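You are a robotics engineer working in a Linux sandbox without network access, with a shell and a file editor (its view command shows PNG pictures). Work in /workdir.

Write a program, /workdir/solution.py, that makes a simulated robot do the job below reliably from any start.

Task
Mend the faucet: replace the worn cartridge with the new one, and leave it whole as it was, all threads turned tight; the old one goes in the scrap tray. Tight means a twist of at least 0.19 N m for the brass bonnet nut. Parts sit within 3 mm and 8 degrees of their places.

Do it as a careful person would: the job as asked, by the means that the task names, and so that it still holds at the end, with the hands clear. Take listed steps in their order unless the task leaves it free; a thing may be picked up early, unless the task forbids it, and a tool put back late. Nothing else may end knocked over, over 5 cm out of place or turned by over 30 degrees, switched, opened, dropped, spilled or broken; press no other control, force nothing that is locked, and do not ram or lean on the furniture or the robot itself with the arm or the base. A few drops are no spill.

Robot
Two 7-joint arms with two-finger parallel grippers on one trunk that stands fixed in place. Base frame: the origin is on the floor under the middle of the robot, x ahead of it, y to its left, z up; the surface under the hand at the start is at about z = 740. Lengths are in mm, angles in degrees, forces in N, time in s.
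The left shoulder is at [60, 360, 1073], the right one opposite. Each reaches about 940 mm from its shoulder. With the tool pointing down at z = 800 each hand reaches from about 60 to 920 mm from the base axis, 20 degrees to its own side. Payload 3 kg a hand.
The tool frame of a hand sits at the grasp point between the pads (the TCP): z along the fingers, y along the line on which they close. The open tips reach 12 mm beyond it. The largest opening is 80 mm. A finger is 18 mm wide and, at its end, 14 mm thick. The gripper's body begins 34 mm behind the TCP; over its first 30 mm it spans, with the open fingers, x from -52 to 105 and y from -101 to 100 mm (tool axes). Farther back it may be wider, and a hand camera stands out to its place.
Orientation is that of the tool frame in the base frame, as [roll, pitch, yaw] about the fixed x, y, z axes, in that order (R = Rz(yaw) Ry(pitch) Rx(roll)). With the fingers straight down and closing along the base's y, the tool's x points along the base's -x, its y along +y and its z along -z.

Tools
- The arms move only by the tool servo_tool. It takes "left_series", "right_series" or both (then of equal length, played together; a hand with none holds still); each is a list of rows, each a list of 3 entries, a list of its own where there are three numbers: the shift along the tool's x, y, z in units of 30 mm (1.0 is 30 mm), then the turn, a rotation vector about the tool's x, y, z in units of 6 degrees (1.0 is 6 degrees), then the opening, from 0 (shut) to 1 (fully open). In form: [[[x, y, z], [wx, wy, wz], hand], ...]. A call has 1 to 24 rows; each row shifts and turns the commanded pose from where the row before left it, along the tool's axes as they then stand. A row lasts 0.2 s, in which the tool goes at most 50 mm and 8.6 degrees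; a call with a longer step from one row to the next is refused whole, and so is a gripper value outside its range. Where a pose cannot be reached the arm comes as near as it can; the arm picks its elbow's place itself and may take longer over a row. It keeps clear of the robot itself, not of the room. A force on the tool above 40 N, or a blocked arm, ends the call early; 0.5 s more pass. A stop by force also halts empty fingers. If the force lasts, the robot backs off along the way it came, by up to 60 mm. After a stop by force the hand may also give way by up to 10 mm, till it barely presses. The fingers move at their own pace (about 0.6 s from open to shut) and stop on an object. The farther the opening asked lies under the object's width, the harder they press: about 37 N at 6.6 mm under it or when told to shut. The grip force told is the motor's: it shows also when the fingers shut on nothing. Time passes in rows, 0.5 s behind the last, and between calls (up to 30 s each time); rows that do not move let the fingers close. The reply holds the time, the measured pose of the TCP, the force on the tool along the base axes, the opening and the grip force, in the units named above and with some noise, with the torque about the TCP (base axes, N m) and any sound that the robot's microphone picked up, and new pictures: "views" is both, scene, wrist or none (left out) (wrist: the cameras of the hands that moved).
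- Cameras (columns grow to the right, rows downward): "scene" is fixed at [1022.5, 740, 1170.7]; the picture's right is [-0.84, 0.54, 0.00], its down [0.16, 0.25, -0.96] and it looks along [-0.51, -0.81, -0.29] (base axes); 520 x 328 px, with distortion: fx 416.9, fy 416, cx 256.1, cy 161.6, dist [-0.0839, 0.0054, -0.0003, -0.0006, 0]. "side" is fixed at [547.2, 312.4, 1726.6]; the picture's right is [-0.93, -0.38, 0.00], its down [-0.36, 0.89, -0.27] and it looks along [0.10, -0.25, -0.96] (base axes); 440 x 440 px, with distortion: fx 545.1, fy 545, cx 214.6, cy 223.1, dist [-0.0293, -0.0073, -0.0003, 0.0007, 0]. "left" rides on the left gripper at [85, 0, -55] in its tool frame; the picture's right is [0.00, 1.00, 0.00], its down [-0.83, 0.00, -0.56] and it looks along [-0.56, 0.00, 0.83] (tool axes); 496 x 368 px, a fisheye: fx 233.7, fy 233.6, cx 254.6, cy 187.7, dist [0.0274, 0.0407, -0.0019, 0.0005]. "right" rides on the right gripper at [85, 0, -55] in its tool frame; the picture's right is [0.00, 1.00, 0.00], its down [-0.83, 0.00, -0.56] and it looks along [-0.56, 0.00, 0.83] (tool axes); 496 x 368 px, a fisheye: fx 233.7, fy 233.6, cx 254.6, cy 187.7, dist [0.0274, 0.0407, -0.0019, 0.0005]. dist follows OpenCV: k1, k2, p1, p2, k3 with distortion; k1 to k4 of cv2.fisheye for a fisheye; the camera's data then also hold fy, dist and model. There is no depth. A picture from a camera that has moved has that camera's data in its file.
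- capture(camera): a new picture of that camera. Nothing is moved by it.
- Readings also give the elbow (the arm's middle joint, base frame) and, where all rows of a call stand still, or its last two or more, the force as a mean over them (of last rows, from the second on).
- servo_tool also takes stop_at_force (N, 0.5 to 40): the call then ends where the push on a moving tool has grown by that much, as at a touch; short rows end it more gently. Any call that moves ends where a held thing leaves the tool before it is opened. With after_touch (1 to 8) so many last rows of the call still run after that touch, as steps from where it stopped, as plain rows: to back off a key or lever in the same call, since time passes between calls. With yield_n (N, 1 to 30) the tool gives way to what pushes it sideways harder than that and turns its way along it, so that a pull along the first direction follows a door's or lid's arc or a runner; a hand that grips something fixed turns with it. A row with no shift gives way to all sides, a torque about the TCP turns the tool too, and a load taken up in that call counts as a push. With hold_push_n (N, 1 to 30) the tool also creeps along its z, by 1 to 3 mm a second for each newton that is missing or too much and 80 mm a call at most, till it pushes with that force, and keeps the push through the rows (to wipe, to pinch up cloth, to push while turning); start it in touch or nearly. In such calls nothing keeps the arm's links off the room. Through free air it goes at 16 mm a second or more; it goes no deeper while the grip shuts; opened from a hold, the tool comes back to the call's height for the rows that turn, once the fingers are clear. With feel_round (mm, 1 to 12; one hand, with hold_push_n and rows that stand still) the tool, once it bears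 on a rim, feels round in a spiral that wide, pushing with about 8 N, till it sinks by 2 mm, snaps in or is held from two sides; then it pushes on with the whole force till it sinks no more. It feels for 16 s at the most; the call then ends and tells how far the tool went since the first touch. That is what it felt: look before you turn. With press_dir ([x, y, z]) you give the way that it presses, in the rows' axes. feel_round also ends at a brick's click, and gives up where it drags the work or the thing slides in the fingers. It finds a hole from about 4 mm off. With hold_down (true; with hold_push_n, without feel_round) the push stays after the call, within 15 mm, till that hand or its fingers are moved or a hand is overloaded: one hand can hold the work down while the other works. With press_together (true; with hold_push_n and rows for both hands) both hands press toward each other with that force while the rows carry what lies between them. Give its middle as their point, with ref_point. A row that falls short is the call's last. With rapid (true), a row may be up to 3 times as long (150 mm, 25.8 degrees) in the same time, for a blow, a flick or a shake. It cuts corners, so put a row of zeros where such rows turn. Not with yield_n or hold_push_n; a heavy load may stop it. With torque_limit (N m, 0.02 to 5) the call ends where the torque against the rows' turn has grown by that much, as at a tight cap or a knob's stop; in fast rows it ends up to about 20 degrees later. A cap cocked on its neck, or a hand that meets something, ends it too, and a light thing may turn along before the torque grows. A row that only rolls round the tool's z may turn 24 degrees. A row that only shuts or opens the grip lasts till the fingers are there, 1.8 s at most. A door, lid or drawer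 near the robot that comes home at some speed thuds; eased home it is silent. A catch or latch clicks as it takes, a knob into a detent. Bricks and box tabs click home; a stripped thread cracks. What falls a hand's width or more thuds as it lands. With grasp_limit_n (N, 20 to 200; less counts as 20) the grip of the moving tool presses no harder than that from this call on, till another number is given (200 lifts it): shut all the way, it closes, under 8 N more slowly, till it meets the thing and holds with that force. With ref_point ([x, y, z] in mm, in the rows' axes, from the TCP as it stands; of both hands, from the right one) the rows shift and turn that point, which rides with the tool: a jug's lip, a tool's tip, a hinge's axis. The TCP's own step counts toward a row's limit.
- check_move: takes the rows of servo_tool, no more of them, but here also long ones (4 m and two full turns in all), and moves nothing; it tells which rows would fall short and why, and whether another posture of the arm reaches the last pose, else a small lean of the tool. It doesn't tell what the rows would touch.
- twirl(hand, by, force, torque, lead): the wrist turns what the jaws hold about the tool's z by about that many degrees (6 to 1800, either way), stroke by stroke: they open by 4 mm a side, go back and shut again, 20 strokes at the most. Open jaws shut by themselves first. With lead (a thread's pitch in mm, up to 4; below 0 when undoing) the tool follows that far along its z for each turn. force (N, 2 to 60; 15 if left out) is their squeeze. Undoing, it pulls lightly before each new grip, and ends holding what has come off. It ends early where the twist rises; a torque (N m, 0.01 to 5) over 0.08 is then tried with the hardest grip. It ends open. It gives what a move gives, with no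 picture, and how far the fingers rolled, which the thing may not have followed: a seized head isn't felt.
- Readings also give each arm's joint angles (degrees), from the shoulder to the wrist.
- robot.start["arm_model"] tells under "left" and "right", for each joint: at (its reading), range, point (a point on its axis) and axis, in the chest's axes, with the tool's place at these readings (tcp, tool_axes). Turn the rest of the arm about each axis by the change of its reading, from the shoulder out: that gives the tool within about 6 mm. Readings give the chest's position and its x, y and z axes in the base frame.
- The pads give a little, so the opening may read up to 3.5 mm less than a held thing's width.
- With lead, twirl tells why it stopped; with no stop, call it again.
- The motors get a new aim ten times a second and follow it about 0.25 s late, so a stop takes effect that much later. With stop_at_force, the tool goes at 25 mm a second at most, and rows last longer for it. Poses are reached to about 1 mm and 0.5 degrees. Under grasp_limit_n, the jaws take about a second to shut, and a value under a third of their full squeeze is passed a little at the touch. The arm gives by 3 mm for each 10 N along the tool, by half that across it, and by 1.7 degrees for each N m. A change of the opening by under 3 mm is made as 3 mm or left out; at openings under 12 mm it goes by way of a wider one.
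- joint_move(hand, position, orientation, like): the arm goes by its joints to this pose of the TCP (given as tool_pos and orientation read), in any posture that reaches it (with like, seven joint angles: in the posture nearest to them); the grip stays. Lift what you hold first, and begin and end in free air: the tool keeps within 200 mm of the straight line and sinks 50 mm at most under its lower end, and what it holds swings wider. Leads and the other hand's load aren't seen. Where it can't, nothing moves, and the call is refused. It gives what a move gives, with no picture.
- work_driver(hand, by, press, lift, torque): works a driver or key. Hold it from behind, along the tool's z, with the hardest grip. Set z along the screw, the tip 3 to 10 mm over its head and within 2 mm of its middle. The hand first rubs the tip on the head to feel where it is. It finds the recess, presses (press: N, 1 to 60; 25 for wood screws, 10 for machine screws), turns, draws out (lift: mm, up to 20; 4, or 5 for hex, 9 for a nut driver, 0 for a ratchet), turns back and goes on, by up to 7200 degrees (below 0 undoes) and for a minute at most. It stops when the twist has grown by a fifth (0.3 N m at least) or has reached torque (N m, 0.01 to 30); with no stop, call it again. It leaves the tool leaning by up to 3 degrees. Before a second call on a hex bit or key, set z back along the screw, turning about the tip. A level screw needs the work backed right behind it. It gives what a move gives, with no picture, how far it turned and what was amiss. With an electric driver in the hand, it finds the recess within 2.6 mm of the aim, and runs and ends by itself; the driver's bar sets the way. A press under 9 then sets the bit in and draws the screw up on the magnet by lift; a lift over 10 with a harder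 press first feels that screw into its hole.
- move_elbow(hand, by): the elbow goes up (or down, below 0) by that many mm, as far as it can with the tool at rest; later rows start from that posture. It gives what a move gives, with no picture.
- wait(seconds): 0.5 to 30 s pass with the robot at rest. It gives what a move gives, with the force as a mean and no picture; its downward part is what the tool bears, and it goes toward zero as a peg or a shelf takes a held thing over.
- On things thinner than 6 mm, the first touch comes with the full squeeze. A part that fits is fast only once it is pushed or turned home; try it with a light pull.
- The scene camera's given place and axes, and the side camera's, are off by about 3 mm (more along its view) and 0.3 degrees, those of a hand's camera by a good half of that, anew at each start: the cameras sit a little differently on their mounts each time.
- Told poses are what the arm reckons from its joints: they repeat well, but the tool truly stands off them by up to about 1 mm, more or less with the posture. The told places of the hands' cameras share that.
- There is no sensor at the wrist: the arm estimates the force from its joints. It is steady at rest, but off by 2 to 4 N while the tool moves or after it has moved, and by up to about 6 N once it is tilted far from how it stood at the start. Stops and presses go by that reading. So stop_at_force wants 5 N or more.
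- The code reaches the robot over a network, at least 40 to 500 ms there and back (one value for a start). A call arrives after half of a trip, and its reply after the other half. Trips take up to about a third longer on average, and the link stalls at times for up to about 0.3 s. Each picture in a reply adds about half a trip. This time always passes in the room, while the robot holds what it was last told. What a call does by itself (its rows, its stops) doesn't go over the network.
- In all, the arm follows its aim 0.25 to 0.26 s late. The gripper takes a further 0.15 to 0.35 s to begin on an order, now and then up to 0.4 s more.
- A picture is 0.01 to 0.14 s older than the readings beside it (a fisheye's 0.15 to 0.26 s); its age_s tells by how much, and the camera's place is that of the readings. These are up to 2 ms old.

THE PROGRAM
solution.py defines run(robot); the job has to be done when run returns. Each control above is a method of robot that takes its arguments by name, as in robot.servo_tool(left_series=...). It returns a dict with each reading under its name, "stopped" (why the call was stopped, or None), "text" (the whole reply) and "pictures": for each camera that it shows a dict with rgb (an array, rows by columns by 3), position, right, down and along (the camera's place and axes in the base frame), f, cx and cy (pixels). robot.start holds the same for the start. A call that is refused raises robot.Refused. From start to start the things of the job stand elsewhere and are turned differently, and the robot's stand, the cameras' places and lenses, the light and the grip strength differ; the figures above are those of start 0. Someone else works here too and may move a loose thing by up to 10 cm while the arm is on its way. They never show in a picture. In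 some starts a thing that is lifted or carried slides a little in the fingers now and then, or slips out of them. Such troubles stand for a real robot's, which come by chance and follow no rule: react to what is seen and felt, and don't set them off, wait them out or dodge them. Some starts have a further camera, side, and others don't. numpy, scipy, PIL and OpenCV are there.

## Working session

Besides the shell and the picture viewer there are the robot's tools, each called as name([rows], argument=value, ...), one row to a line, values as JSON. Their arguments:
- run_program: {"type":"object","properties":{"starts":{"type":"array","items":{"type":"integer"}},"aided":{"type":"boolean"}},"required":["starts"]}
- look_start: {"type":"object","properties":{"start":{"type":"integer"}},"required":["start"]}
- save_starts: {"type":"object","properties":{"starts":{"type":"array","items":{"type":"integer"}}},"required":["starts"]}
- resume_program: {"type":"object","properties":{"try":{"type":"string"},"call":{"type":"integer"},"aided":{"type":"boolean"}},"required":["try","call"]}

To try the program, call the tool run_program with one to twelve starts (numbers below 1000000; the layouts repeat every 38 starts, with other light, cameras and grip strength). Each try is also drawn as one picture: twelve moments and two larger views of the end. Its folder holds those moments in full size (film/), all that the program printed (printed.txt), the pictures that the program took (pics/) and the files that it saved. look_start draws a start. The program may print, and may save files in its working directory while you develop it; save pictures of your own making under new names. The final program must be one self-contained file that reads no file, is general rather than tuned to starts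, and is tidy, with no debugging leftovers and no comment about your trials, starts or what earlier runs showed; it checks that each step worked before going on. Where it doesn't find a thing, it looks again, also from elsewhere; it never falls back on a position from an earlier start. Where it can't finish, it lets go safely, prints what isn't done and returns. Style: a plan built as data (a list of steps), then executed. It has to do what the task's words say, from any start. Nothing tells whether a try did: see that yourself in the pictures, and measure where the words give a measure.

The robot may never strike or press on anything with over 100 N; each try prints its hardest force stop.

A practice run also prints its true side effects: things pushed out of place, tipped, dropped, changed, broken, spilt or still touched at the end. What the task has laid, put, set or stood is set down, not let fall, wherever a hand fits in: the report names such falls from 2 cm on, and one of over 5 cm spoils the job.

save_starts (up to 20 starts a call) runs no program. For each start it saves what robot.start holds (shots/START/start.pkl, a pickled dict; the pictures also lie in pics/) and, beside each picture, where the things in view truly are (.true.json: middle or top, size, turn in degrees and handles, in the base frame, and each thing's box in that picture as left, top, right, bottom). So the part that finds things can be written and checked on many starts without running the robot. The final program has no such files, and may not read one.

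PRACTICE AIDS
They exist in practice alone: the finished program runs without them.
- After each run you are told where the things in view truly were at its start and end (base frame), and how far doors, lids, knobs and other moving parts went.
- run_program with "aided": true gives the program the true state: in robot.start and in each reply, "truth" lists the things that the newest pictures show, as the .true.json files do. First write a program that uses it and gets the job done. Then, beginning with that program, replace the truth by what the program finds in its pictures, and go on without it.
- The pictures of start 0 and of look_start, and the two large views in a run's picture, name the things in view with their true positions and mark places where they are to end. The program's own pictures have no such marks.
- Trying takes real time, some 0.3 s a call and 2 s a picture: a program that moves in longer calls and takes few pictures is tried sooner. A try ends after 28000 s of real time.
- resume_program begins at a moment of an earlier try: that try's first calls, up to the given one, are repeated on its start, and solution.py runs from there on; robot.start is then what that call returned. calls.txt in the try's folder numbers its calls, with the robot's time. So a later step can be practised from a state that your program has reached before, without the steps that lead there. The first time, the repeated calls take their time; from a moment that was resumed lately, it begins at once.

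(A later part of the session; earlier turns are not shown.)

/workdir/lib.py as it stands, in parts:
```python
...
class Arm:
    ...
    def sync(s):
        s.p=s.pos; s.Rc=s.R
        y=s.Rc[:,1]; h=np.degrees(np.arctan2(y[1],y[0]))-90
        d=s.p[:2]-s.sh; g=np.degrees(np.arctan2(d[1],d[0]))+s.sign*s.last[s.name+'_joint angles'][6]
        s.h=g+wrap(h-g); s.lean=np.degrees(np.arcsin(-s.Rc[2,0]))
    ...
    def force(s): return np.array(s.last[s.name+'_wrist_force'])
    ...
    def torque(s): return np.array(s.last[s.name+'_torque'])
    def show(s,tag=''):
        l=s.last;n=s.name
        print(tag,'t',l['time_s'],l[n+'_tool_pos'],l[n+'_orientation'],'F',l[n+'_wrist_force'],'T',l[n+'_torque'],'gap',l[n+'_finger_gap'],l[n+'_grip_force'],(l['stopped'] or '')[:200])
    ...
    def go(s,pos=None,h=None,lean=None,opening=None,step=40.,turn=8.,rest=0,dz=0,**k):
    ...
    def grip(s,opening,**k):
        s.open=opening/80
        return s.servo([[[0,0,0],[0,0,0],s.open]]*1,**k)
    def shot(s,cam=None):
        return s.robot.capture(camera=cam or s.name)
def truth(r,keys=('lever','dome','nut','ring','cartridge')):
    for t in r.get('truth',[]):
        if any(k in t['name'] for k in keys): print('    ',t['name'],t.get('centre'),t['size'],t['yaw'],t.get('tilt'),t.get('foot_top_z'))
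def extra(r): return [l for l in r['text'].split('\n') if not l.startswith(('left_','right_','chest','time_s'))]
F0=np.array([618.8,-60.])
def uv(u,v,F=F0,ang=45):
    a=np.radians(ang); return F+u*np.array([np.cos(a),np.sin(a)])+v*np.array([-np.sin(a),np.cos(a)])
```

run_program(starts=[0], aided=true)

```text
start 0: the program ran to its end; ended at 179 s after 104 calls; force stops 0; side effects: mixer cartridge is still touched; picture: runs/015_start0/film.png
truly, at the start (base frame, mm): new cartridge middle [454.0, -26.0, 777.0], turned 97.0 degrees; faucet lever middle [644.0, -35.0, 879.0], turned -135.0 degrees; chrome dome middle [619.0, -60.0, 834.0], turned -135.0 degrees; scrap tray top [601.0, 104.0, 744.0], turned -153.0 degrees; scrap tray middle [601.0, 104.0, 752.0], turned -153.0 degrees; faucet leaflet middle [849.0, -96.0, 873.0], turned -134.0 degrees; blue liner tile middle [745.0, 250.0, 748.0], turned -45.0 degrees; green tile middle [764.0, 320.0, 745.0], turned -135.0 degrees
truly, at the end (base frame, mm): new cartridge middle [454.0, -26.0, 923.0], turned 97.0 degrees; limit ring middle [500.0, 95.0, 744.0], turned -45.0 degrees; faucet lever middle [564.0, -185.0, 760.0], turned -135.0 degrees; brass bonnet nut middle [368.0, -42.0, 761.0], turned 135.0 degrees; chrome dome middle [467.0, -134.0, 764.0], turned -135.0 degrees; worn cartridge middle [602.0, 103.0, 781.0], turned -135.0 degrees; scrap tray top [605.0, 105.0, 744.0], turned -154.0 degrees; scrap tray middle [605.0, 105.0, 752.0], turned -154.0 degrees; faucet leaflet middle [849.0, -96.0, 873.0], turned -134.0 degrees; blue liner tile middle [745.0, 250.0, 748.0], turned -45.0 degrees
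er [564.0, -185.0, 760.0] [115.0, 45.0, 40.0] -135.0 0 [740.0, 780.0]
dome t 29.4 [618.6, -59.8, 848.4] [179.9, 0.1, -134.9] F [1.5, 0.2, 0.9] T [-0.03, 0.0, 0.08] gap 54.7 37.5 
pulled t 32.2 [618.7, -60.2, 857.9] [179.9, 0.1, -134.9] F [0.6, 1.9, -0.3] T [-0.18, -0.02, -0.03] gap 54.7 36.5 
touch t 42.1 [466.9, -133.8, 778.1] [179.9, 0.1, -134.9] F [-1.1, 0.1, 1.4] T [0.04, -0.11, 0.1] gap 55.0 37.0 stopped in row 17 (right hand): the force on the tool changed by as much as was asked; the commanded pose now lies on the row's line, as far along as the tool got
     chrome dome [467.0, -134.0, 764.0] [55.0, 55.0, 48.0] -135.0 0 [740.0, 788.0]
pull t 102.9 [618.4, -60.1, 851.9] [-180.0, -0.2, -45.0] F [2.1, 0.3, -1.9] T [-0.03, 0.12, -0.06] gap 47.6 36.8 
touch t 114.4 [368.2, -42.3, 771.7] [179.9, 0.1, -135.2] F [-0.5, 0.0, 0.8] T [0.06, -0.19, 0.05] gap 47.6 36.7 stopped in row 17 (right hand): the force on the tool changed by as much as was asked; the commanded pose now lies on the row's line, as far along as the tool got
     brass bonnet nut [368.0, -42.0, 761.0] [48.0, 48.0, 42.0] 135.0 0 [740.0, 782.0]
     limit ring [619.0, -60.0, 845.0] [33.0, 33.0, 9.0] -135.0 0 [840.0, 849.0]
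     worn cartridge [620.0, -62.0, 839.0] [35.0, 38.0, 74.0] -135.0 0 [802.0, 876.0]
ring t 126.0 [618.6, -59.6, 854.7] [179.9, 0.1, -135.1] F [1.2, 1.2, 0.8] T [-0.15, 0.08, -0.01] gap 32.7 36.8 
touch t 138.3 [499.0, 95.6, 754.4] [-180.0, -0.1, -44.8] F [0.1, 1.0, -0.9] T [-0.17, -0.07, 0.0] gap 32.7 37.3 stopped in row 17 (right hand): the force on the tool changed by as much as was asked; the commanded pose now lies on the row's line, as far along as the tool got
     limit ring [500.0, 95.0, 744.0] [33.0, 33.0, 9.0] -45.0 0 [740.0, 749.0]
     worn cartridge [620.0, -62.0, 839.0] [35.0, 38.0, 74.0] -135.0 0 [802.0, 876.0]
worn t 150.9 [618.6, -59.8, 865.7] [179.9, 0.2, -134.8] F [0.9, 0.7, 0.1] T [-0.09, 0.05, 0.0] gap 9.0 37.4 
touch t 163.6 [600.9, 104.7, 807.3] [179.9, 0.0, -134.9] F [0.8, 1.4, -0.5] T [-0.22, 0.01, 0.04] gap 9.0 37.5 stopped in row 17 (right hand): the force on the tool changed by as much as was asked; the commanded pose now lies on the row's line, as far along as the tool got
     worn cartridge [602.0, 103.0, 781.0] [35.0, 38.0, 74.0] -135.0 0 [744.0, 818.0]
new t 176.6 [453.7, -25.8, 804.6] [179.9, 0.1, -173.1] F [1.9, 0.6, 1.1] T [-0.11, 0.11, 0.07] gap 9.0 36.7 
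     new cartridge [454.0, -26.0, 923.0] [35.0, 38.0, 74.0] 97.0 0 [886.0, 960.0]
```

```bash
cd /workdir; cat > solution.py <<'E'
import sys; sys.path.insert(0,'/workdir')
from lib import *
def run(robot):
    a=Arm(robot,'right',0)
    F=F0
    for h in (135,45,-45,0,128,120):
        a.go([*F,950],h,0); a.go([*F,892]); print('heading',h)
        for z in (884,880,876,872,868,866,864,862):
            a.go([*F,z],step=2); print('   ',z,a.pos,a.force,a.torque[2],extra(a.last))
            if a.force[2]>14: break
        truth(a.shot(),['new'])
        a.go([*F,895],step=3); a.show('out')
E
```

```text
(no output)
```

resume_program(try="runs/015_start0", call=104, aided=true)

```text
start 0: the program ran to its end; ended at 251 s after 47 calls; force stops 0; side effects: mixer cartridge is still touched; picture: runs/016_start0/film.png
truly, at the start (base frame, mm): new cartridge middle [454.0, -26.0, 777.0], turned 97.0 degrees; faucet lever middle [644.0, -35.0, 879.0], turned -135.0 degrees; chrome dome middle [619.0, -60.0, 834.0], turned -135.0 degrees; scrap tray top [601.0, 104.0, 744.0], turned -153.0 degrees; scrap tray middle [601.0, 104.0, 752.0], turned -153.0 degrees; faucet leaflet middle [849.0, -96.0, 873.0], turned -134.0 degrees; blue liner tile middle [745.0, 250.0, 748.0], turned -45.0 degrees; green tile middle [764.0, 320.0, 745.0], turned -135.0 degrees
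truly, at the end (base frame, mm): new cartridge middle [620.0, -62.0, 867.0], turned -150.0 degrees; limit ring middle [500.0, 95.0, 744.0], turned -45.0 degrees; faucet lever middle [564.0, -185.0, 760.0], turned -135.0 degrees; brass bonnet nut middle [368.0, -42.0, 761.0], turned 135.0 degrees; chrome dome middle [467.0, -134.0, 764.0], turned -135.0 degrees; worn cartridge middle [602.0, 103.0, 781.0], turned -135.0 degrees; scrap tray top [605.0, 105.0, 744.0], turned -154.0 degrees; scrap tray middle [605.0, 105.0, 752.0], turned -154.0 degrees; faucet leaflet middle [849.0, -96.0, 873.0], turned -134.0 degrees; blue liner tile middle [841.0, 155.0, 748.0], turned -45.0 degrees; blue liner tile middle [745.0, 250.0, 748.0], turned -45.0 degrees; long white tile middle [894.0, 190.0, 745.0], turned -45.0 degrees; patterned tile middle [820.0, 264.0, 745.0], turned 45.0 degrees; green tile middle [764.0, 320.0, 745.0], turned -135.0 degrees
 ["right joints allow a turn about the tool's z of: [170.0, -230.0]"]
     new cartridge [619.0, -60.0, 857.0] [35.0, 38.0, 74.0] 135.0 1 [819.0, 894.0]
out t 208.4 [619.4, -60.0, 894.7] [-180.0, -0.2, -134.9] F [0.8, -0.6, -1.3] T [0.03, 0.02, -0.1] gap 9.0 37.2 
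heading -45
    884 [619.2 -59.7 884.5] [0.6 0.9 0.8] 0.0 ["right joints allow a turn about the tool's z of: [80.0, -320.0]"]
    880 [619.2 -59.6 884.4] [-1.9 -0.8  8.7] 0.02 ["right joints allow a turn about the tool's z of: [80.0, -320.0]"]
    876 [619.4 -59.4 884.3] [-4.4 -2.3 16.4] 0.0 ["right joints allow a turn about the tool's z of: [80.0, -320.0]"]
     new cartridge [619.0, -59.0, 857.0] [35.0, 38.0, 74.0] 45.0 1 [819.0, 894.0]
out t 219.3 [619.4, -59.8, 895.1] [-179.8, 0.0, 135.0] F [0.9, 0.3, -1.8] T [0.0, -0.04, -0.03] gap 9.0 37.4 
heading 0
    884 [619.5 -59.5 884.8] [0.6 2.1 2.1] 0.09 ["right joints allow a turn about the tool's z of: [120.0, -270.0]"]
    880 [619.2 -59.6 884.2] [-1.5  0.9  9. ] 0.11 ["right joints allow a turn about the tool's z of: [120.0, -270.0]"]
    876 [620.6 -59.5 883.8] [-0.1  0.8 15.5] 0.08 ["right joints allow a turn about the tool's z of: [120.0, -270.0]"]
     new cartridge [619.0, -60.0, 856.0] [35.0, 38.0, 74.0] 90.0 3 [819.0, 894.0]
out t 229.4 [619.3, -59.3, 894.9] [-180.0, -0.2, -179.8] F [1.6, 0.6, -1.5] T [-0.16, 0.14, -0.08] gap 9.0 37.0 
heading 128
    884 [618.8 -59.9 884.5] [-0.6 -0.8  1.8] 0.07 ["right joints allow a turn about the tool's z of: [250.0, -140.0]"]
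    880 [618.2 -59.  883.2] [-4.4 -0.6  8.3] 0.05 ["right joints allow a turn about the tool's z of: [250.0, -140.0]"]
    876 [618.3 -58.5 883. ] [-4.   0.3 14.1] 0.05 ["right joints allow a turn about the tool's z of: [250.0, -140.0]"]
     new cartridge [620.0, -60.0, 856.0] [35.0, 38.0, 74.0] -142.0 3 [818.0, 894.0]
out t 241.5 [619.3, -59.5, 895.0] [179.9, 0.0, -52.1] F [1.7, 1.6, -1.7] T [-0.26, 0.08, -0.09] gap 9.0 36.9 
heading 120
    884 [619.2 -59.6 884.5] [1.5 0.3 2.1] 0.08 ["right joints allow a turn about the tool's z of: [240.0, -150.0]"]
    880 [619.4 -59.  884.3] [-0.7 -0.3 10.6] 0.03 ["right joints allow a turn about the tool's z of: [240.0, -150.0]"]
    876 [619.5 -58.6 884.2] [-1.3  0.3 15.7] 0.06 ["right joints allow a turn about the tool's z of: [240.0, -150.0]"]
     new cartridge [621.0, -61.0, 857.0] [35.0, 38.0, 74.0] -150.0 3 [819.0, 895.0]
out t 250.9 [619.0, -60.1, 894.6] [179.9, 0.0, -59.8] F [1.1, 1.4, -1.6] T [-0.18, 0.06, -0.03] gap 9.0 36.9
```

```bash
cd /workdir; D=$(ls -d runs/* | tail -1); head -42 $D/printed.txt | cut -c1-130
```

```text
heading 135
    884 [619.3 -59.9 884.4] [1.  0.8 1.3] -0.02 ["right joints allow a turn about the tool's z of: [260.0, -130.0]"]
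    880 [619.2 -60.2 879.9] [ 0.9  0.7 -0.1] 0.01 ["right joints allow a turn about the tool's z of: [260.0, -140.0]"]
    876 [619.2 -60.4 876.2] [0.9 1.7 0.3] 0.07 ["right joints allow a turn about the tool's z of: [260.0, -140.0]"]
    872 [619.2 -60.3 872.3] [1.8 0.4 0.2] 0.08 ["right joints allow a turn about the tool's z of: [260.0, -140.0]"]
    868 [619.4 -60.4 871.7] [-0.2 -0.9  7.5] 0.06 ["right joints allow a turn about the tool's z of: [260.0, -140.0]"]
    866 [619.6 -60.2 871.4] [ 0.4 -2.8 11.4] 0.12 ["right joints allow a turn about the tool's z of: [260.0, -140.0]"]
    864 [619.8 -60.  869.1] [ 0.5 -2.9 10.9] 0.09 ["right joints allow a turn about the tool's z of: [260.0, -140.0]"]
    862 [620.  -60.  866.7] [-0.1 -2.4 10.8] 0.07 ["right joints allow a turn about the tool's z of: [260.0, -140.0]"]
     new cartridge [620.0, -61.0, 839.0] [35.0, 38.0, 74.0] -135.0 1 [802.0, 877.0]
out t 197.4 [619.8, -59.7, 895.3] [179.8, 0.0, -44.7] F [0.2, 1.3, -0.7] T [-0.11, -0.11, 0.04] gap 9.0 36.9 
heading 45
    884 [618.8 -60.1 884.7] [-1.   1.5  2.8] 0.06 ["right joints allow a turn about the tool's z of: [170.0, -230.0]"]
    880 [618.5 -59.9 884.2] [-2.2 -0.5  8.3] 0.04 ["right joints allow a turn about the tool's z of: [170.0, -230.0]"]
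    876 [618.7 -59.9 884.2] [-6.1 -1.5 17. ] 0.03 ["right joints allow a turn about the tool's z of: [170.0, -230.0]"]
     new cartridge [619.0, -60.0, 857.0] [35.0, 38.0, 74.0] 135.0 1 [819.0, 894.0]
out t 208.4 [619.4, -60.0, 894.7] [-180.0, -0.2, -134.9] F [0.8, -0.6, -1.3] T [0.03, 0.02, -0.1] gap 9.0 37.2 
heading -45
    884 [619.2 -59.7 884.5] [0.6 0.9 0.8] 0.0 ["right joints allow a turn about the tool's z of: [80.0, -320.0]"]
    880 [619.2 -59.6 884.4] [-1.9 -0.8  8.7] 0.02 ["right joints allow a turn about the tool's z of: [80.0, -320.0]"]
    876 [619.4 -59.4 884.3] [-4.4 -2.3 16.4] 0.0 ["right joints allow a turn about the tool's z of: [80.0, -320.0]"]
     new cartridge [619.0, -59.0, 857.0] [35.0, 38.0, 74.0] 45.0 1 [819.0, 894.0]
out t 219.3 [619.4, -59.8, 895.1] [-179.8, 0.0, 135.0] F [0.9, 0.3, -1.8] T [0.0, -0.04, -0.03] gap 9.0 37.4 
heading 0
    884 [619.5 -59.5 884.8] [0.6 2.1 2.1] 0.09 ["right joints allow a turn about the tool's z of: [120.0, -270.0]"]
    880 [619.2 -59.6 884.2] [-1.5  0.9  9. ] 0.11 ["right joints allow a turn about the tool's z of: [120.0, -270.0]"]
    876 [620.6 -59.5 883.8] [-0.1  0.8 15.5] 0.08 ["right joints allow a turn about the tool's z of: [120.0, -270.0]"]
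     new cartridge [619.0, -60.0, 856.0] [35.0, 38.0, 74.0] 90.0 3 [819.0, 894.0]
out t 229.4 [619.3, -59.3, 894.9] [-180.0, -0.2, -179.8] F [1.6, 0.6, -1.5] T [-0.16, 0.14, -0.08] gap 9.0 37.0 
heading 128
    884 [618.8 -59.9 884.5] [-0.6 -0.8  1.8] 0.07 ["right joints allow a turn about the tool's z of: [250.0, -140.0]"]
    880 [618.2 -59.  883.2] [-4.4 -0.6  8.3] 0.05 ["right joints allow a turn about the tool's z of: [250.0, -140.0]"]
    876 [618.3 -58.5 883. ] [-4.   0.3 14.1] 0.05 ["right joints allow a turn about the tool's z of: [250.0, -140.0]"]
     new cartridge [620.0, -60.0, 856.0] [35.0, 38.0, 74.0] -142.0 3 [818.0, 894.0]
out t 241.5 [619.3, -59.5, 895.0] [179.9, 0.0, -52.1] F [1.7, 1.6, -1.7] T [-0.26, 0.08, -0.09] gap 9.0 36.9 
heading 120
    884 [619.2 -59.6 884.5] [1.5 0.3 2.1] 0.08 ["right joints allow a turn about the tool's z of: [240.0, -150.0]"]
    880 [619.4 -59.  884.3] [-0.7 -0.3 10.6] 0.03 ["right joints allow a turn about the tool's z of: [240.0, -150.0]"]
    876 [619.5 -58.6 884.2] [-1.3  0.3 15.7] 0.06 ["right joints allow a turn about the tool's z of: [240.0, -150.0]"]
     new cartridge [621.0, -61.0, 857.0] [35.0, 38.0, 74.0] -150.0 3 [819.0, 895.0]
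out t 250.9 [619.0, -60.1, 894.6] [179.9, 0.0, -59.8] F [1.1, 1.4, -1.6] T [-0.18, 0.06, -0.03] gap 9.0 36.9 
```

```bash
cd /workdir; sed -i "s/'left_','right_','chest','time_s'/'left','right','chest','time_s'/" lib.py; cat > solution.py <<'E'
import sys; sys.path.insert(0,'/workdir')
from lib import *
def run(robot):
    a=Arm(robot,'right',0)
    F=F0
    a.go([*F,950],135,0); a.go([*F,892]); a.go([*F,858],step=2); a.show('in'); print(extra(a.last)); a.go([*F,866]); a.grip(40); a.go([*F,950]); truth(a.shot(),['new'])
    P=[499.3,95.3]
    a.go([*P,950],135); a.go([*P,800],opening=42); a.shot(); a.go([*P,754.5],step=10); a.grip(0); a.show('ring')
    a.go([*P,950]); a.go([*F,950],45); a.go([*F,900]); a.shot(); a.go([*F,845],step=3,stop_at_force=6); a.show('ring on'); print(extra(a.last))
    a.grip(50); a.go([*F,900]); truth(a.shot(),['new','ring'])
    P=uv(-165,190)
    a.go([*F,950]); a.go([*P,950],45); a.go([*P,820],opening=70); a.shot(); a.go([*P,772],step=10); a.grip(0); a.show('nut')
    a.go([*P,950]); a.go([*F,950],135); a.go([*F,915]); a.shot(); a.go([*F,835],step=3,stop_at_force=6); a.show('nut on'); print(extra(a.last))
    truth(a.shot(),['nut'])
E
```

```text
(no output)
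```

resume_program(try="runs/015_start0", call=104, aided=true)

```text
start 0: the program ran to its end; ended at 237 s after 32 calls; force stops 0; side effects: mixer nut is still touched; picture: runs/017_start0/film.png
truly, at the start (base frame, mm): new cartridge middle [454.0, -26.0, 777.0], turned 97.0 degrees; faucet lever middle [644.0, -35.0, 879.0], turned -135.0 degrees; chrome dome middle [619.0, -60.0, 834.0], turned -135.0 degrees; scrap tray top [601.0, 104.0, 744.0], turned -153.0 degrees; scrap tray middle [601.0, 104.0, 752.0], turned -153.0 degrees; faucet leaflet middle [849.0, -96.0, 873.0], turned -134.0 degrees; blue liner tile middle [745.0, 250.0, 748.0], turned -45.0 degrees; green tile middle [764.0, 320.0, 745.0], turned -135.0 degrees
truly, at the end (base frame, mm): new cartridge middle [620.0, -61.0, 839.0], turned -135.0 degrees; limit ring middle [619.0, -60.0, 845.0], turned -140.0 degrees; faucet lever middle [564.0, -185.0, 760.0], turned -135.0 degrees; brass bonnet nut middle [619.0, -60.0, 837.0], turned -135.0 degrees; chrome dome middle [467.0, -134.0, 764.0], turned -135.0 degrees; worn cartridge middle [602.0, 103.0, 781.0], turned -135.0 degrees; scrap tray top [605.0, 105.0, 744.0], turned -154.0 degrees; scrap tray middle [605.0, 105.0, 752.0], turned -154.0 degrees; faucet leaflet middle [849.0, -96.0, 873.0], turned -134.0 degrees; blue liner tile middle [841.0, 155.0, 748.0], turned -45.0 degrees; blue liner tile middle [745.0, 250.0, 748.0], turned -45.0 degrees; long white tile middle [894.0, 190.0, 745.0], turned -45.0 degrees; patterned tile middle [820.0, 264.0, 745.0], turned 45.0 degrees; green tile middle [764.0, 320.0, 745.0], turned -135.0 degrees
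in t 189.6 [620.2, -60.7, 866.7] [-179.8, 0.0, -45.1] F [-2.9, -5.2, 19.2] T [-0.08, 0.18, 0.13] gap 9.0 37.0 
[]
     new cartridge [620.0, -61.0, 839.0] [35.0, 38.0, 74.0] -135.0 0 [802.0, 876.0]
ring t 202.4 [499.2, 94.4, 754.6] [179.7, -0.2, -45.0] F [1.1, 1.9, 0.2] T [-0.12, 0.08, 0.04] gap 32.7 37.1 
ring on t 212.6 [619.7, -59.6, 864.9] [179.9, -0.2, -134.9] F [0.2, 1.5, 1.1] T [-0.2, 0.05, 0.13] gap 32.7 36.9 stopped in row 14 (right hand): the force on the tool changed by as much as was asked; the commanded pose now lies on the row's line, as far along as the tool got
["stopped in row 14 (right hand): the force on the tool changed by as much as was asked; the commanded pose now lies on the row's line, as far along as the tool got"]
     new cartridge [620.0, -61.0, 839.0] [35.0, 38.0, 74.0] -135.0 0 [802.0, 876.0]
     limit ring [619.0, -60.0, 845.0] [33.0, 33.0, 9.0] -140.0 0 [840.0, 849.0]
nut t 224.4 [368.3, -43.4, 773.4] [180.0, -0.1, -135.0] F [1.9, 1.2, 0.0] T [-0.09, 0.08, 0.1] gap 47.6 36.8 
nut on t 236.1 [618.6, -60.4, 850.9] [179.7, 0.2, -44.8] F [-0.9, -0.9, 1.9] T [-0.13, 0.15, 0.06] gap 47.6 37.0 stopped in row 23 (right hand): the force on the tool changed by as much as was asked; the commanded pose now lies on the row's line, as far along as the tool got
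["stopped in row 23 (right hand): the force on the tool changed by as much as was asked; the commanded pose now lies on the row's line, as far along as the tool got"]
     brass bonnet nut [619.0, -60.0, 837.0] [48.0, 48.0, 42.0] -135.0 0 [816.0, 858.0]
```

```bash
cd /workdir; cat > solution.py <<'E'
import sys; sys.path.insert(0,'/workdir')
from lib import *
def run(robot):
    a=Arm(robot,'right',0)
    a.p[:2]=F0
    a.go(dz=-2,h=135,lean=0); a.show('press')
    for i in range(5):
        a.go(h=-45,dz=-0.75,turn=12,torque_limit=0.35); a.show('turn'); print(extra(a.last)); truth(a.shot(),['nut'])
        if a.last['stopped']: break
        a.grip(60); a.go(h=135,turn=23); a.grip(0)
    a.go(h=15,dz=-0.5,turn=12,torque_limit=0.35); a.show('turn'); truth(a.shot(),['nut'])
    for i in range(30):
        a.go(h=a.h-4,rest=2); print(round(a.h),a.last['right_orientation'][2],a.force,a.torque,extra(a.last))
        if abs(a.torque[2])>0.45: break
    truth(a.shot(),['nut'])
E
```

```text
(no output)
```

resume_program(try="runs/017_start0", call=136, aided=true)

```text
start 0: the program ran to its end; ended at 318 s after 45 calls; force stops 1, the hardest at 40 N; side effects: mixer nut is still touched; picture: runs/018_start0/film.png
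truly, at the start (base frame, mm): new cartridge middle [454.0, -26.0, 777.0], turned 97.0 degrees; faucet lever middle [644.0, -35.0, 879.0], turned -135.0 degrees; chrome dome middle [619.0, -60.0, 834.0], turned -135.0 degrees; scrap tray top [601.0, 104.0, 744.0], turned -153.0 degrees; scrap tray middle [601.0, 104.0, 752.0], turned -153.0 degrees; faucet leaflet middle [849.0, -96.0, 873.0], turned -134.0 degrees; blue liner tile middle [745.0, 250.0, 748.0], turned -45.0 degrees; green tile middle [764.0, 320.0, 745.0], turned -135.0 degrees
truly, at the end (base frame, mm): new cartridge middle [620.0, -61.0, 839.0], turned -135.0 degrees; limit ring middle [619.0, -59.0, 845.0], turned -138.0 degrees; faucet lever middle [564.0, -185.0, 760.0], turned -135.0 degrees; brass bonnet nut middle [619.0, -60.0, 833.0], turned -135.0 degrees; chrome dome middle [467.0, -134.0, 764.0], turned -135.0 degrees; worn cartridge middle [602.0, 103.0, 781.0], turned -135.0 degrees; scrap tray top [605.0, 105.0, 744.0], turned -154.0 degrees; scrap tray middle [605.0, 105.0, 752.0], turned -154.0 degrees; faucet leaflet middle [849.0, -96.0, 873.0], turned -134.0 degrees; blue liner tile middle [841.0, 155.0, 748.0], turned -45.0 degrees; blue liner tile middle [745.0, 250.0, 748.0], turned -45.0 degrees; long white tile middle [894.0, 190.0, 745.0], turned -45.0 degrees; patterned tile middle [820.0, 264.0, 745.0], turned 45.0 degrees; green tile middle [764.0, 320.0, 745.0], turned -135.0 degrees
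rn t 252.4 [617.5, -59.3, 846.9] [-179.8, 0.0, 135.3] F [-4.7, -1.0, 1.4] T [-0.25, 0.15, -0.02] gap 47.6 37.0 
[]
     brass bonnet nut [619.0, -60.0, 836.0] [48.0, 48.0, 42.0] -135.0 0 [815.0, 857.0]
turn t 263.5 [617.7, -59.6, 845.9] [-179.7, 0.1, 135.4] F [-2.5, 1.7, -0.3] T [-0.56, 0.31, 0.08] gap 47.6 36.9 
[]
     brass bonnet nut [619.0, -60.0, 835.0] [48.0, 48.0, 42.0] 45.0 0 [814.0, 856.0]
turn t 273.8 [617.7, -59.5, 845.2] [-179.8, 0.1, 135.3] F [-4.6, -0.1, -0.8] T [-0.29, 0.11, 0.07] gap 47.6 37.1 
[]
     brass bonnet nut [619.0, -60.0, 834.0] [48.0, 48.0, 42.0] -134.0 0 [813.0, 855.0]
turn t 285.2 [617.7, -59.4, 844.8] [-179.9, 0.1, 135.4] F [-5.0, -0.8, -0.2] T [-0.26, 0.08, 0.04] gap 47.6 36.9 
[]
     brass bonnet nut [619.0, -60.0, 834.0] [48.0, 48.0, 42.0] 46.0 0 [813.0, 854.0]
turn t 294.3 [617.6, -60.2, 844.7] [-179.7, 0.3, -165.0] F [-2.8, -1.0, 1.5] T [-0.47, 0.04, -0.05] gap 47.6 36.7 
     brass bonnet nut [619.0, -60.0, 833.0] [48.0, 48.0, 42.0] -75.0 0 [812.0, 854.0]
11 -168.9 [-3.3  0.   1.6] [-0.4   0.   -0.01] ['stops so far: 1, the hardest at 40 N']
7 -173.0 [-3.9  0.2  1.4] [-0.64 -0.16  0.03] ['stops so far: 1, the hardest at 40 N']
3 -177.0 [-2.8  0.   1.2] [-0.42  0.01  0.07] ['stops so far: 1, the hardest at 40 N']
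-1 178.9 [-4.6  0.1  0.3] [-0.44 -0.04  0.13] ['stops so far: 1, the hardest at 40 N']
-5 175.0 [-3.3 -0.6  0.6] [-0.33  0.14  0.08] ['stops so far: 1, the hardest at 40 N']
-9 171.1 [-3.4  1.4  0.8] [-0.41  0.17  0.12] ['stops so far: 1, the hardest at 40 N']
-13 167.1 [-0.7  2.7  0.4] [-0.56  0.07  0.09] ['stops so far: 1, the hardest at 40 N']
-17 163.3 [-0.8  2.1 -0.3] [-0.31  0.16  0.04] ['stops so far: 1, the hardest at 40 N']
-21 159.1 [-1.3  2.7  0.2] [-0.28  0.24  0.14] ['stops so far: 1, the hardest at 40 N']
-25 155.3 [-1.6  0.7 -0.6] [-0.08  0.24  0.13] ['stops so far: 1, the hardest at 40 N']
-29 151.5 [-2.4  2.6 -0.5] [-0.32  0.11  0.2 ] ['stops so far: 1, the hardest at 40 N']
-33 147.6 [-1.3  2.  -0.2] [-0.32  0.13  0.28] ['stops so far: 1, the hardest at 40 N']
-37 143.6 [-0.6  1.5 -0.4] [-0.25  0.35  0.35] ['stops so far: 1, the hardest at 40 N']
-41 139.4 [-2.9  2.2 -0.4] [-0.4   0.1   0.42] ['stops so far: 1, the hardest at 40 N']
-45 135.6 [-1.   1.2 -1. ] [-0.3   0.28  0.44] ['stops so far: 1, the hardest at 40 N']
-49 133.0 [-0.6  1.6 -0.8] [-0.24  0.17  0.96] ['stops so far: 1, the hardest at 40 N']
     brass bonnet nut [619.0, -60.0, 833.0] [48.0, 48.0, 42.0] -136.0 0 [812.0, 854.0]
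```

```bash
cd /workdir; D=$(ls -d runs/* | tail -1); head -18 $D/printed.txt | cut -c1-150
```

```text
press t 237.8 [618.4, -60.2, 850.1] [179.6, -0.1, -45.1] F [-2.1, -0.5, 4.5] T [-0.43, 0.38, 0.01] gap 47.6 37.3 
turn t 241.6 [618.2, -60.1, 849.3] [179.7, 0.1, 135.1] F [-4.7, -0.8, 4.2] T [-0.29, 0.24, 0.06] gap 47.6 37.1 
[]
     brass bonnet nut [619.0, -60.0, 836.0] [48.0, 48.0, 42.0] 45.0 0 [816.0, 857.0]
turn t 252.4 [617.5, -59.3, 846.9] [-179.8, 0.0, 135.3] F [-4.7, -1.0, 1.4] T [-0.25, 0.15, -0.02] gap 47.6 37.0 
[]
     brass bonnet nut [619.0, -60.0, 836.0] [48.0, 48.0, 42.0] -135.0 0 [815.0, 857.0]
turn t 263.5 [617.7, -59.6, 845.9] [-179.7, 0.1, 135.4] F [-2.5, 1.7, -0.3] T [-0.56, 0.31, 0.08] gap 47.6 36.9 
[]
     brass bonnet nut [619.0, -60.0, 835.0] [48.0, 48.0, 42.0] 45.0 0 [814.0, 856.0]
turn t 273.8 [617.7, -59.5, 845.2] [-179.8, 0.1, 135.3] F [-4.6, -0.1, -0.8] T [-0.29, 0.11, 0.07] gap 47.6 37.1 
[]
     brass bonnet nut [619.0, -60.0, 834.0] [48.0, 48.0, 42.0] -134.0 0 [813.0, 855.0]
turn t 285.2 [617.7, -59.4, 844.8] [-179.9, 0.1, 135.4] F [-5.0, -0.8, -0.2] T [-0.26, 0.08, 0.04] gap 47.6 36.9 
[]
     brass bonnet nut [619.0, -60.0, 834.0] [48.0, 48.0, 42.0] 46.0 0 [813.0, 854.0]
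turn t 294.3 [617.6, -60.2, 844.7] [-179.7, 0.3, -165.0] F [-2.8, -1.0, 1.5] T [-0.47, 0.04, -0.05] gap 47.6 36.7 
     brass bonnet nut [619.0, -60.0, 833.0] [48.0, 48.0, 42.0] -75.0 0 [812.0, 854.0]
```

```bash
cd /workdir; sed -n '137,170p' runs/018_start0/calls.txt | tr '\n' ';'; echo; sed -n '50,76p' runs/015_start0/calls.txt | head -0; ls runs/018_start0; cat runs/018_start0/calls.txt | sed -n 160,163p
```

```text
137 237.8 s servo_tool;138 241.6 s servo_tool;139 241.8 s capture;140 244.0 s servo_tool;141 246.3 s servo_tool;142 248.2 s servo_tool;143 252.4 s servo_tool;144 252.7 s capture;145 254.7 s servo_tool;146 257.1 s servo_tool;147 259.1 s servo_tool;148 263.5 s servo_tool;149 263.9 s capture;150 265.6 s servo_tool;151 268.0 s servo_tool;152 270.0 s servo_tool;153 273.8 s servo_tool;154 274.1 s capture;155 275.8 s servo_tool;156 278.2 s servo_tool;157 280.2 s servo_tool;158 285.2 s servo_tool;159 285.5 s capture;160 287.2 s servo_tool;161 289.7 s servo_tool;162 291.0 s servo_tool;163 294.3 s servo_tool;164 294.6 s capture;165 296.1 s servo_tool;166 297.6 s servo_tool;167 299.1 s servo_tool;168 300.5 s servo_tool;169 301.9 s servo_tool;170 303.4 s servo_tool;
calls.txt
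film
film.png
pics
printed.txt
solution.py
160 287.2 s servo_tool
161 289.7 s servo_tool
162 291.0 s servo_tool
163 294.3 s servo_tool
```

```bash
cd /workdir; cat > solution.py <<'E'
import sys; sys.path.insert(0,'/workdir')
from lib import *
def run(robot):
    a=Arm(robot,'right',0); F=F0
    a.grip(70); a.sync(); a.go([*F,950],lean=0); a.go(h=45); a.show()
    a.p=a.pos
    P=uv(-160,55)
    a.go([*P,950],45); a.go([*P,830],opening=80); a.shot(); a.go([*P,778],step=10); a.grip(0); a.show('dome'); truth(a.shot(),['dome'])
    a.go([*P,950]); a.go([*F,950],45); a.go([*F,920]); a.shot()
    for d in ((3,0),(2,0),(1,0),(-3,0),(-2,0),(0,2),(0,-2),(0,0)):
        a.go([*(F+d),900],step=10); a.go([*(F+d),858],step=3,stop_at_force=7); print(d,a.pos,a.force,bool(a.last['stopped']))
        if d!=(0,0): a.go([*(F+d),900],step=10)
    for z in (854,852,850,848,846,844,842,840):
        a.go([*F,z],step=2); print('   ',z,a.pos,a.force,extra(a.last))
    a.go([*F,848]); a.grip(80); a.go([*F,950]); truth(a.shot(),['dome'])
    P=uv(-160,-50)
    a.go([*P,950],45); a.go([*P,830],opening=70); a.shot(); a.go([*P,762],step=10); a.grip(0); a.show('lever'); truth(a.shot(),['lever'])
    a.go([*P,950]); a.go([*F,950],45); a.go([*F,920]); a.shot()
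    for d,h in (((3,0),45),((2,0),45),((1,0),45),((-3,0),45),((-2,0),45),((-1,0),45),((0,2),45),((0,-2),45),((0,0),55),((0,0),75),((0,0),45)):
        a.go([*(F+d),905],h,step=10); a.go([*(F+d),874],step=2,stop_at_force=7); print(d,h,a.pos,a.force,bool(a.last['stopped']))
        if (d,h)!=((0,0),45): a.go([*(F+d),905],step=10)
    truth(a.shot(),['lever'])
    for i in range(3):
        a.go(dz=-2); a.show()
    truth(a.shot(),['lever'])
    a.go(dz=6);a.grip(80); a.go([*F,950]); truth(a.shot())
E
```

```text
(no output)
```

resume_program(try="runs/018_start0", call=179, aided=true)

```text
start 0: the program ran to its end; ended at 469 s after 99 calls; force stops 1, the hardest at 40 N; side effects: none; picture: runs/019_start0/film.png
truly, at the start (base frame, mm): new cartridge middle [454.0, -26.0, 777.0], turned 97.0 degrees; faucet lever middle [644.0, -35.0, 879.0], turned -135.0 degrees; chrome dome middle [619.0, -60.0, 834.0], turned -135.0 degrees; scrap tray top [601.0, 104.0, 744.0], turned -153.0 degrees; scrap tray middle [601.0, 104.0, 752.0], turned -153.0 degrees; faucet leaflet middle [849.0, -96.0, 873.0], turned -134.0 degrees; blue liner tile middle [745.0, 250.0, 748.0], turned -45.0 degrees; green tile middle [764.0, 320.0, 745.0], turned -135.0 degrees
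truly, at the end (base frame, mm): new cartridge middle [620.0, -61.0, 839.0], turned -135.0 degrees; faucet lever middle [644.0, -36.0, 879.0], turned -135.0 degrees; brass bonnet nut middle [619.0, -60.0, 833.0], turned -134.0 degrees; chrome dome middle [619.0, -60.0, 834.0], turned -135.0 degrees; worn cartridge middle [602.0, 103.0, 781.0], turned -135.0 degrees; scrap tray top [605.0, 105.0, 744.0], turned -154.0 degrees; faucet leaflet middle [849.0, -96.0, 873.0], turned -134.0 degrees; scrap tray middle [605.0, 105.0, 752.0], turned -154.0 degrees; blue liner tile middle [841.0, 155.0, 748.0], turned -45.0 degrees; blue liner tile middle [745.0, 250.0, 748.0], turned -45.0 degrees; long white tile middle [894.0, 190.0, 745.0], turned -45.0 degrees; patterned tile middle [820.0, 264.0, 745.0], turned 45.0 degrees
lse
(0, 0) [618.5 -60.4 857.4] [2.1 0.  2.2] False
    854 [618.2 -60.2 853.4] [ 1.8 -0.7  0.5] ['stops so far: 1, the hardest at 40 N']
    852 [618.2 -60.3 851.3] [ 3.3 -0.6  0.8] ['stops so far: 1, the hardest at 40 N']
    850 [618.2 -60.4 849.3] [2.1 0.5 0.7] ['stops so far: 1, the hardest at 40 N']
    848 [618.4 -60.3 849. ] [ 1.1 -0.3  4.2] ['stops so far: 1, the hardest at 40 N']
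    846 [618.5 -60.1 848.9] [ 0.  -1.1  6.9] ['stops so far: 1, the hardest at 40 N']
    844 [618.6 -60.  848.8] [-1.6 -2.  10.7] ['stops so far: 1, the hardest at 40 N']
    842 [618.9 -59.9 848.7] [-2.7 -3.  15. ] ['stops so far: 1, the hardest at 40 N']
    840 [618.1 -60.4 847.8] [-4.4 -2.3 15.3] ['heard: snap', 'stops so far: 1, the hardest at 40 N']
     chrome dome [619.0, -60.0, 834.0] [55.0, 55.0, 48.0] -135.0 0 [810.0, 858.0]
lever t 398.3 [540.3, -208.6, 760.8] [-180.0, 0.2, -134.9] F [1.3, 1.5, 1.7] T [-0.22, -0.05, 0.03] gap 44.6 37.5 
     faucet lever [564.0, -185.0, 760.0] [115.0, 45.0, 40.0] -135.0 0 [740.0, 780.0]
(3, 0) 45 [620.8 -59.3 893.6] [-0.6  3.7 -0.8] True
(2, 0) 45 [620.4 -60.  881.9] [1.2 0.6 0.2] True
(1, 0) 45 [619.6 -60.1 881.9] [2.2 1.8 1. ] True
(-3, 0) 45 [616.7 -59.8 895.4] [1.8 1.2 0.7] True
(-2, 0) 45 [617.7 -59.9 894.6] [0.3 1.3 0.9] True
(-1, 0) 45 [619.  -59.6 893.7] [ 2.5  0.  -0.2] True
(0, 2) 45 [619.3 -58.6 881.8] [-0.3  0.1  0.3] True
(0, -2) 45 [619.3 -61.6 895. ] [1.7 1.8 1.7] True
(0, 0) 55 [618.7 -59.9 894.9] [1.  1.3 0.3] True
(0, 0) 75 [618.7 -59.1 895.2] [0.8 1.  1. ] True
(0, 0) 45 [619.3 -59.9 882. ] [ 2.  -0.4  1. ] True
     faucet lever [643.0, -36.0, 881.0] [115.0, 45.0, 40.0] -135.0 0 [861.0, 901.0]
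 t 462.6 [619.2, -59.9, 882.1] [-180.0, 0.3, -134.6] F [3.2, 1.7, 2.2] T [0.02, 0.15, 0.05] gap 44.6 36.7 
 t 463.5 [619.2, -60.0, 882.0] [-180.0, 0.3, -134.6] F [2.2, 1.2, 6.3] T [0.04, 0.18, 0.07] gap 44.6 36.8 
 t 464.5 [619.3, -59.6, 881.9] [-179.9, 0.5, -134.6] F [2.7, 0.0, 12.0] T [0.04, 0.24, 0.07] gap 44.6 36.9 
     faucet lever [643.0, -36.0, 881.0] [115.0, 45.0, 40.0] -135.0 0 [861.0, 902.0]
     new cartridge [620.0, -61.0, 839.0] [35.0, 38.0, 74.0] -135.0 0 [802.0, 876.0]
     faucet lever [644.0, -36.0, 879.0] [115.0, 45.0, 40.0] -135.0 3 [856.0, 903.0]
     brass bonnet nut [619.0, -60.0, 833.0] [48.0, 48.0, 42.0] -134.0 0 [812.0, 854.0]
     chrome dome [619.0, -60.0, 834.0] [55.0, 55.0, 48.0] -135.0 0 [810.0, 858.0]
     worn cartridge [602.0, 103.0, 781.0] [35.0, 38.0, 74.0] -135.0 0 [744.0, 818.0]
```

```bash
cd /workdir; D=$(ls -d runs/* | tail -1); head -20 $D/printed.txt | cut -c1-150
```

```text
 t 322.1 [619.3, -60.1, 950.7] [-180.0, 0.0, -134.9] F [0.1, 1.0, 0.2] T [-0.02, -0.03, 0.06] gap 69.7 0.0 
dome t 329.8 [466.4, -134.5, 777.8] [-180.0, 0.0, -134.9] F [0.9, 0.4, 1.1] T [-0.09, 0.03, 0.06] gap 55.0 36.9 
     chrome dome [467.0, -134.0, 764.0] [55.0, 55.0, 48.0] -135.0 0 [740.0, 788.0]
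(3, 0) [621.  -60.  891.1] [ 0.6 -0.1 -0.4] True
(2, 0) [619.6 -59.8 889.5] [-0.3  1.4  0.6] True
(1, 0) [619.  -60.2 857.9] [ 1.1  1.7 -0.1] False
(-3, 0) [616.2 -59.9 889.9] [2.1 1.1 0.3] True
(-2, 0) [617.3 -59.9 857.7] [6.4 1.7 2.5] False
(0, 2) [618.7 -59.3 857.6] [ 0.4 -2.   1.4] False
(0, -2) [618.  -61.  857.9] [1.9 3.7 0.8] False
(0, 0) [618.5 -60.4 857.4] [2.1 0.  2.2] False
    854 [618.2 -60.2 853.4] [ 1.8 -0.7  0.5] ['stops so far: 1, the hardest at 40 N']
    852 [618.2 -60.3 851.3] [ 3.3 -0.6  0.8] ['stops so far: 1, the hardest at 40 N']
    850 [618.2 -60.4 849.3] [2.1 0.5 0.7] ['stops so far: 1, the hardest at 40 N']
    848 [618.4 -60.3 849. ] [ 1.1 -0.3  4.2] ['stops so far: 1, the hardest at 40 N']
    846 [618.5 -60.1 848.9] [ 0.  -1.1  6.9] ['stops so far: 1, the hardest at 40 N']
    844 [618.6 -60.  848.8] [-1.6 -2.  10.7] ['stops so far: 1, the hardest at 40 N']
    842 [618.9 -59.9 848.7] [-2.7 -3.  15. ] ['stops so far: 1, the hardest at 40 N']
    840 [618.1 -60.4 847.8] [-4.4 -2.3 15.3] ['heard: snap', 'stops so far: 1, the hardest at 40 N']
     chrome dome [619.0, -60.0, 834.0] [55.0, 55.0, 48.0] -135.0 0 [810.0, 858.0]
```

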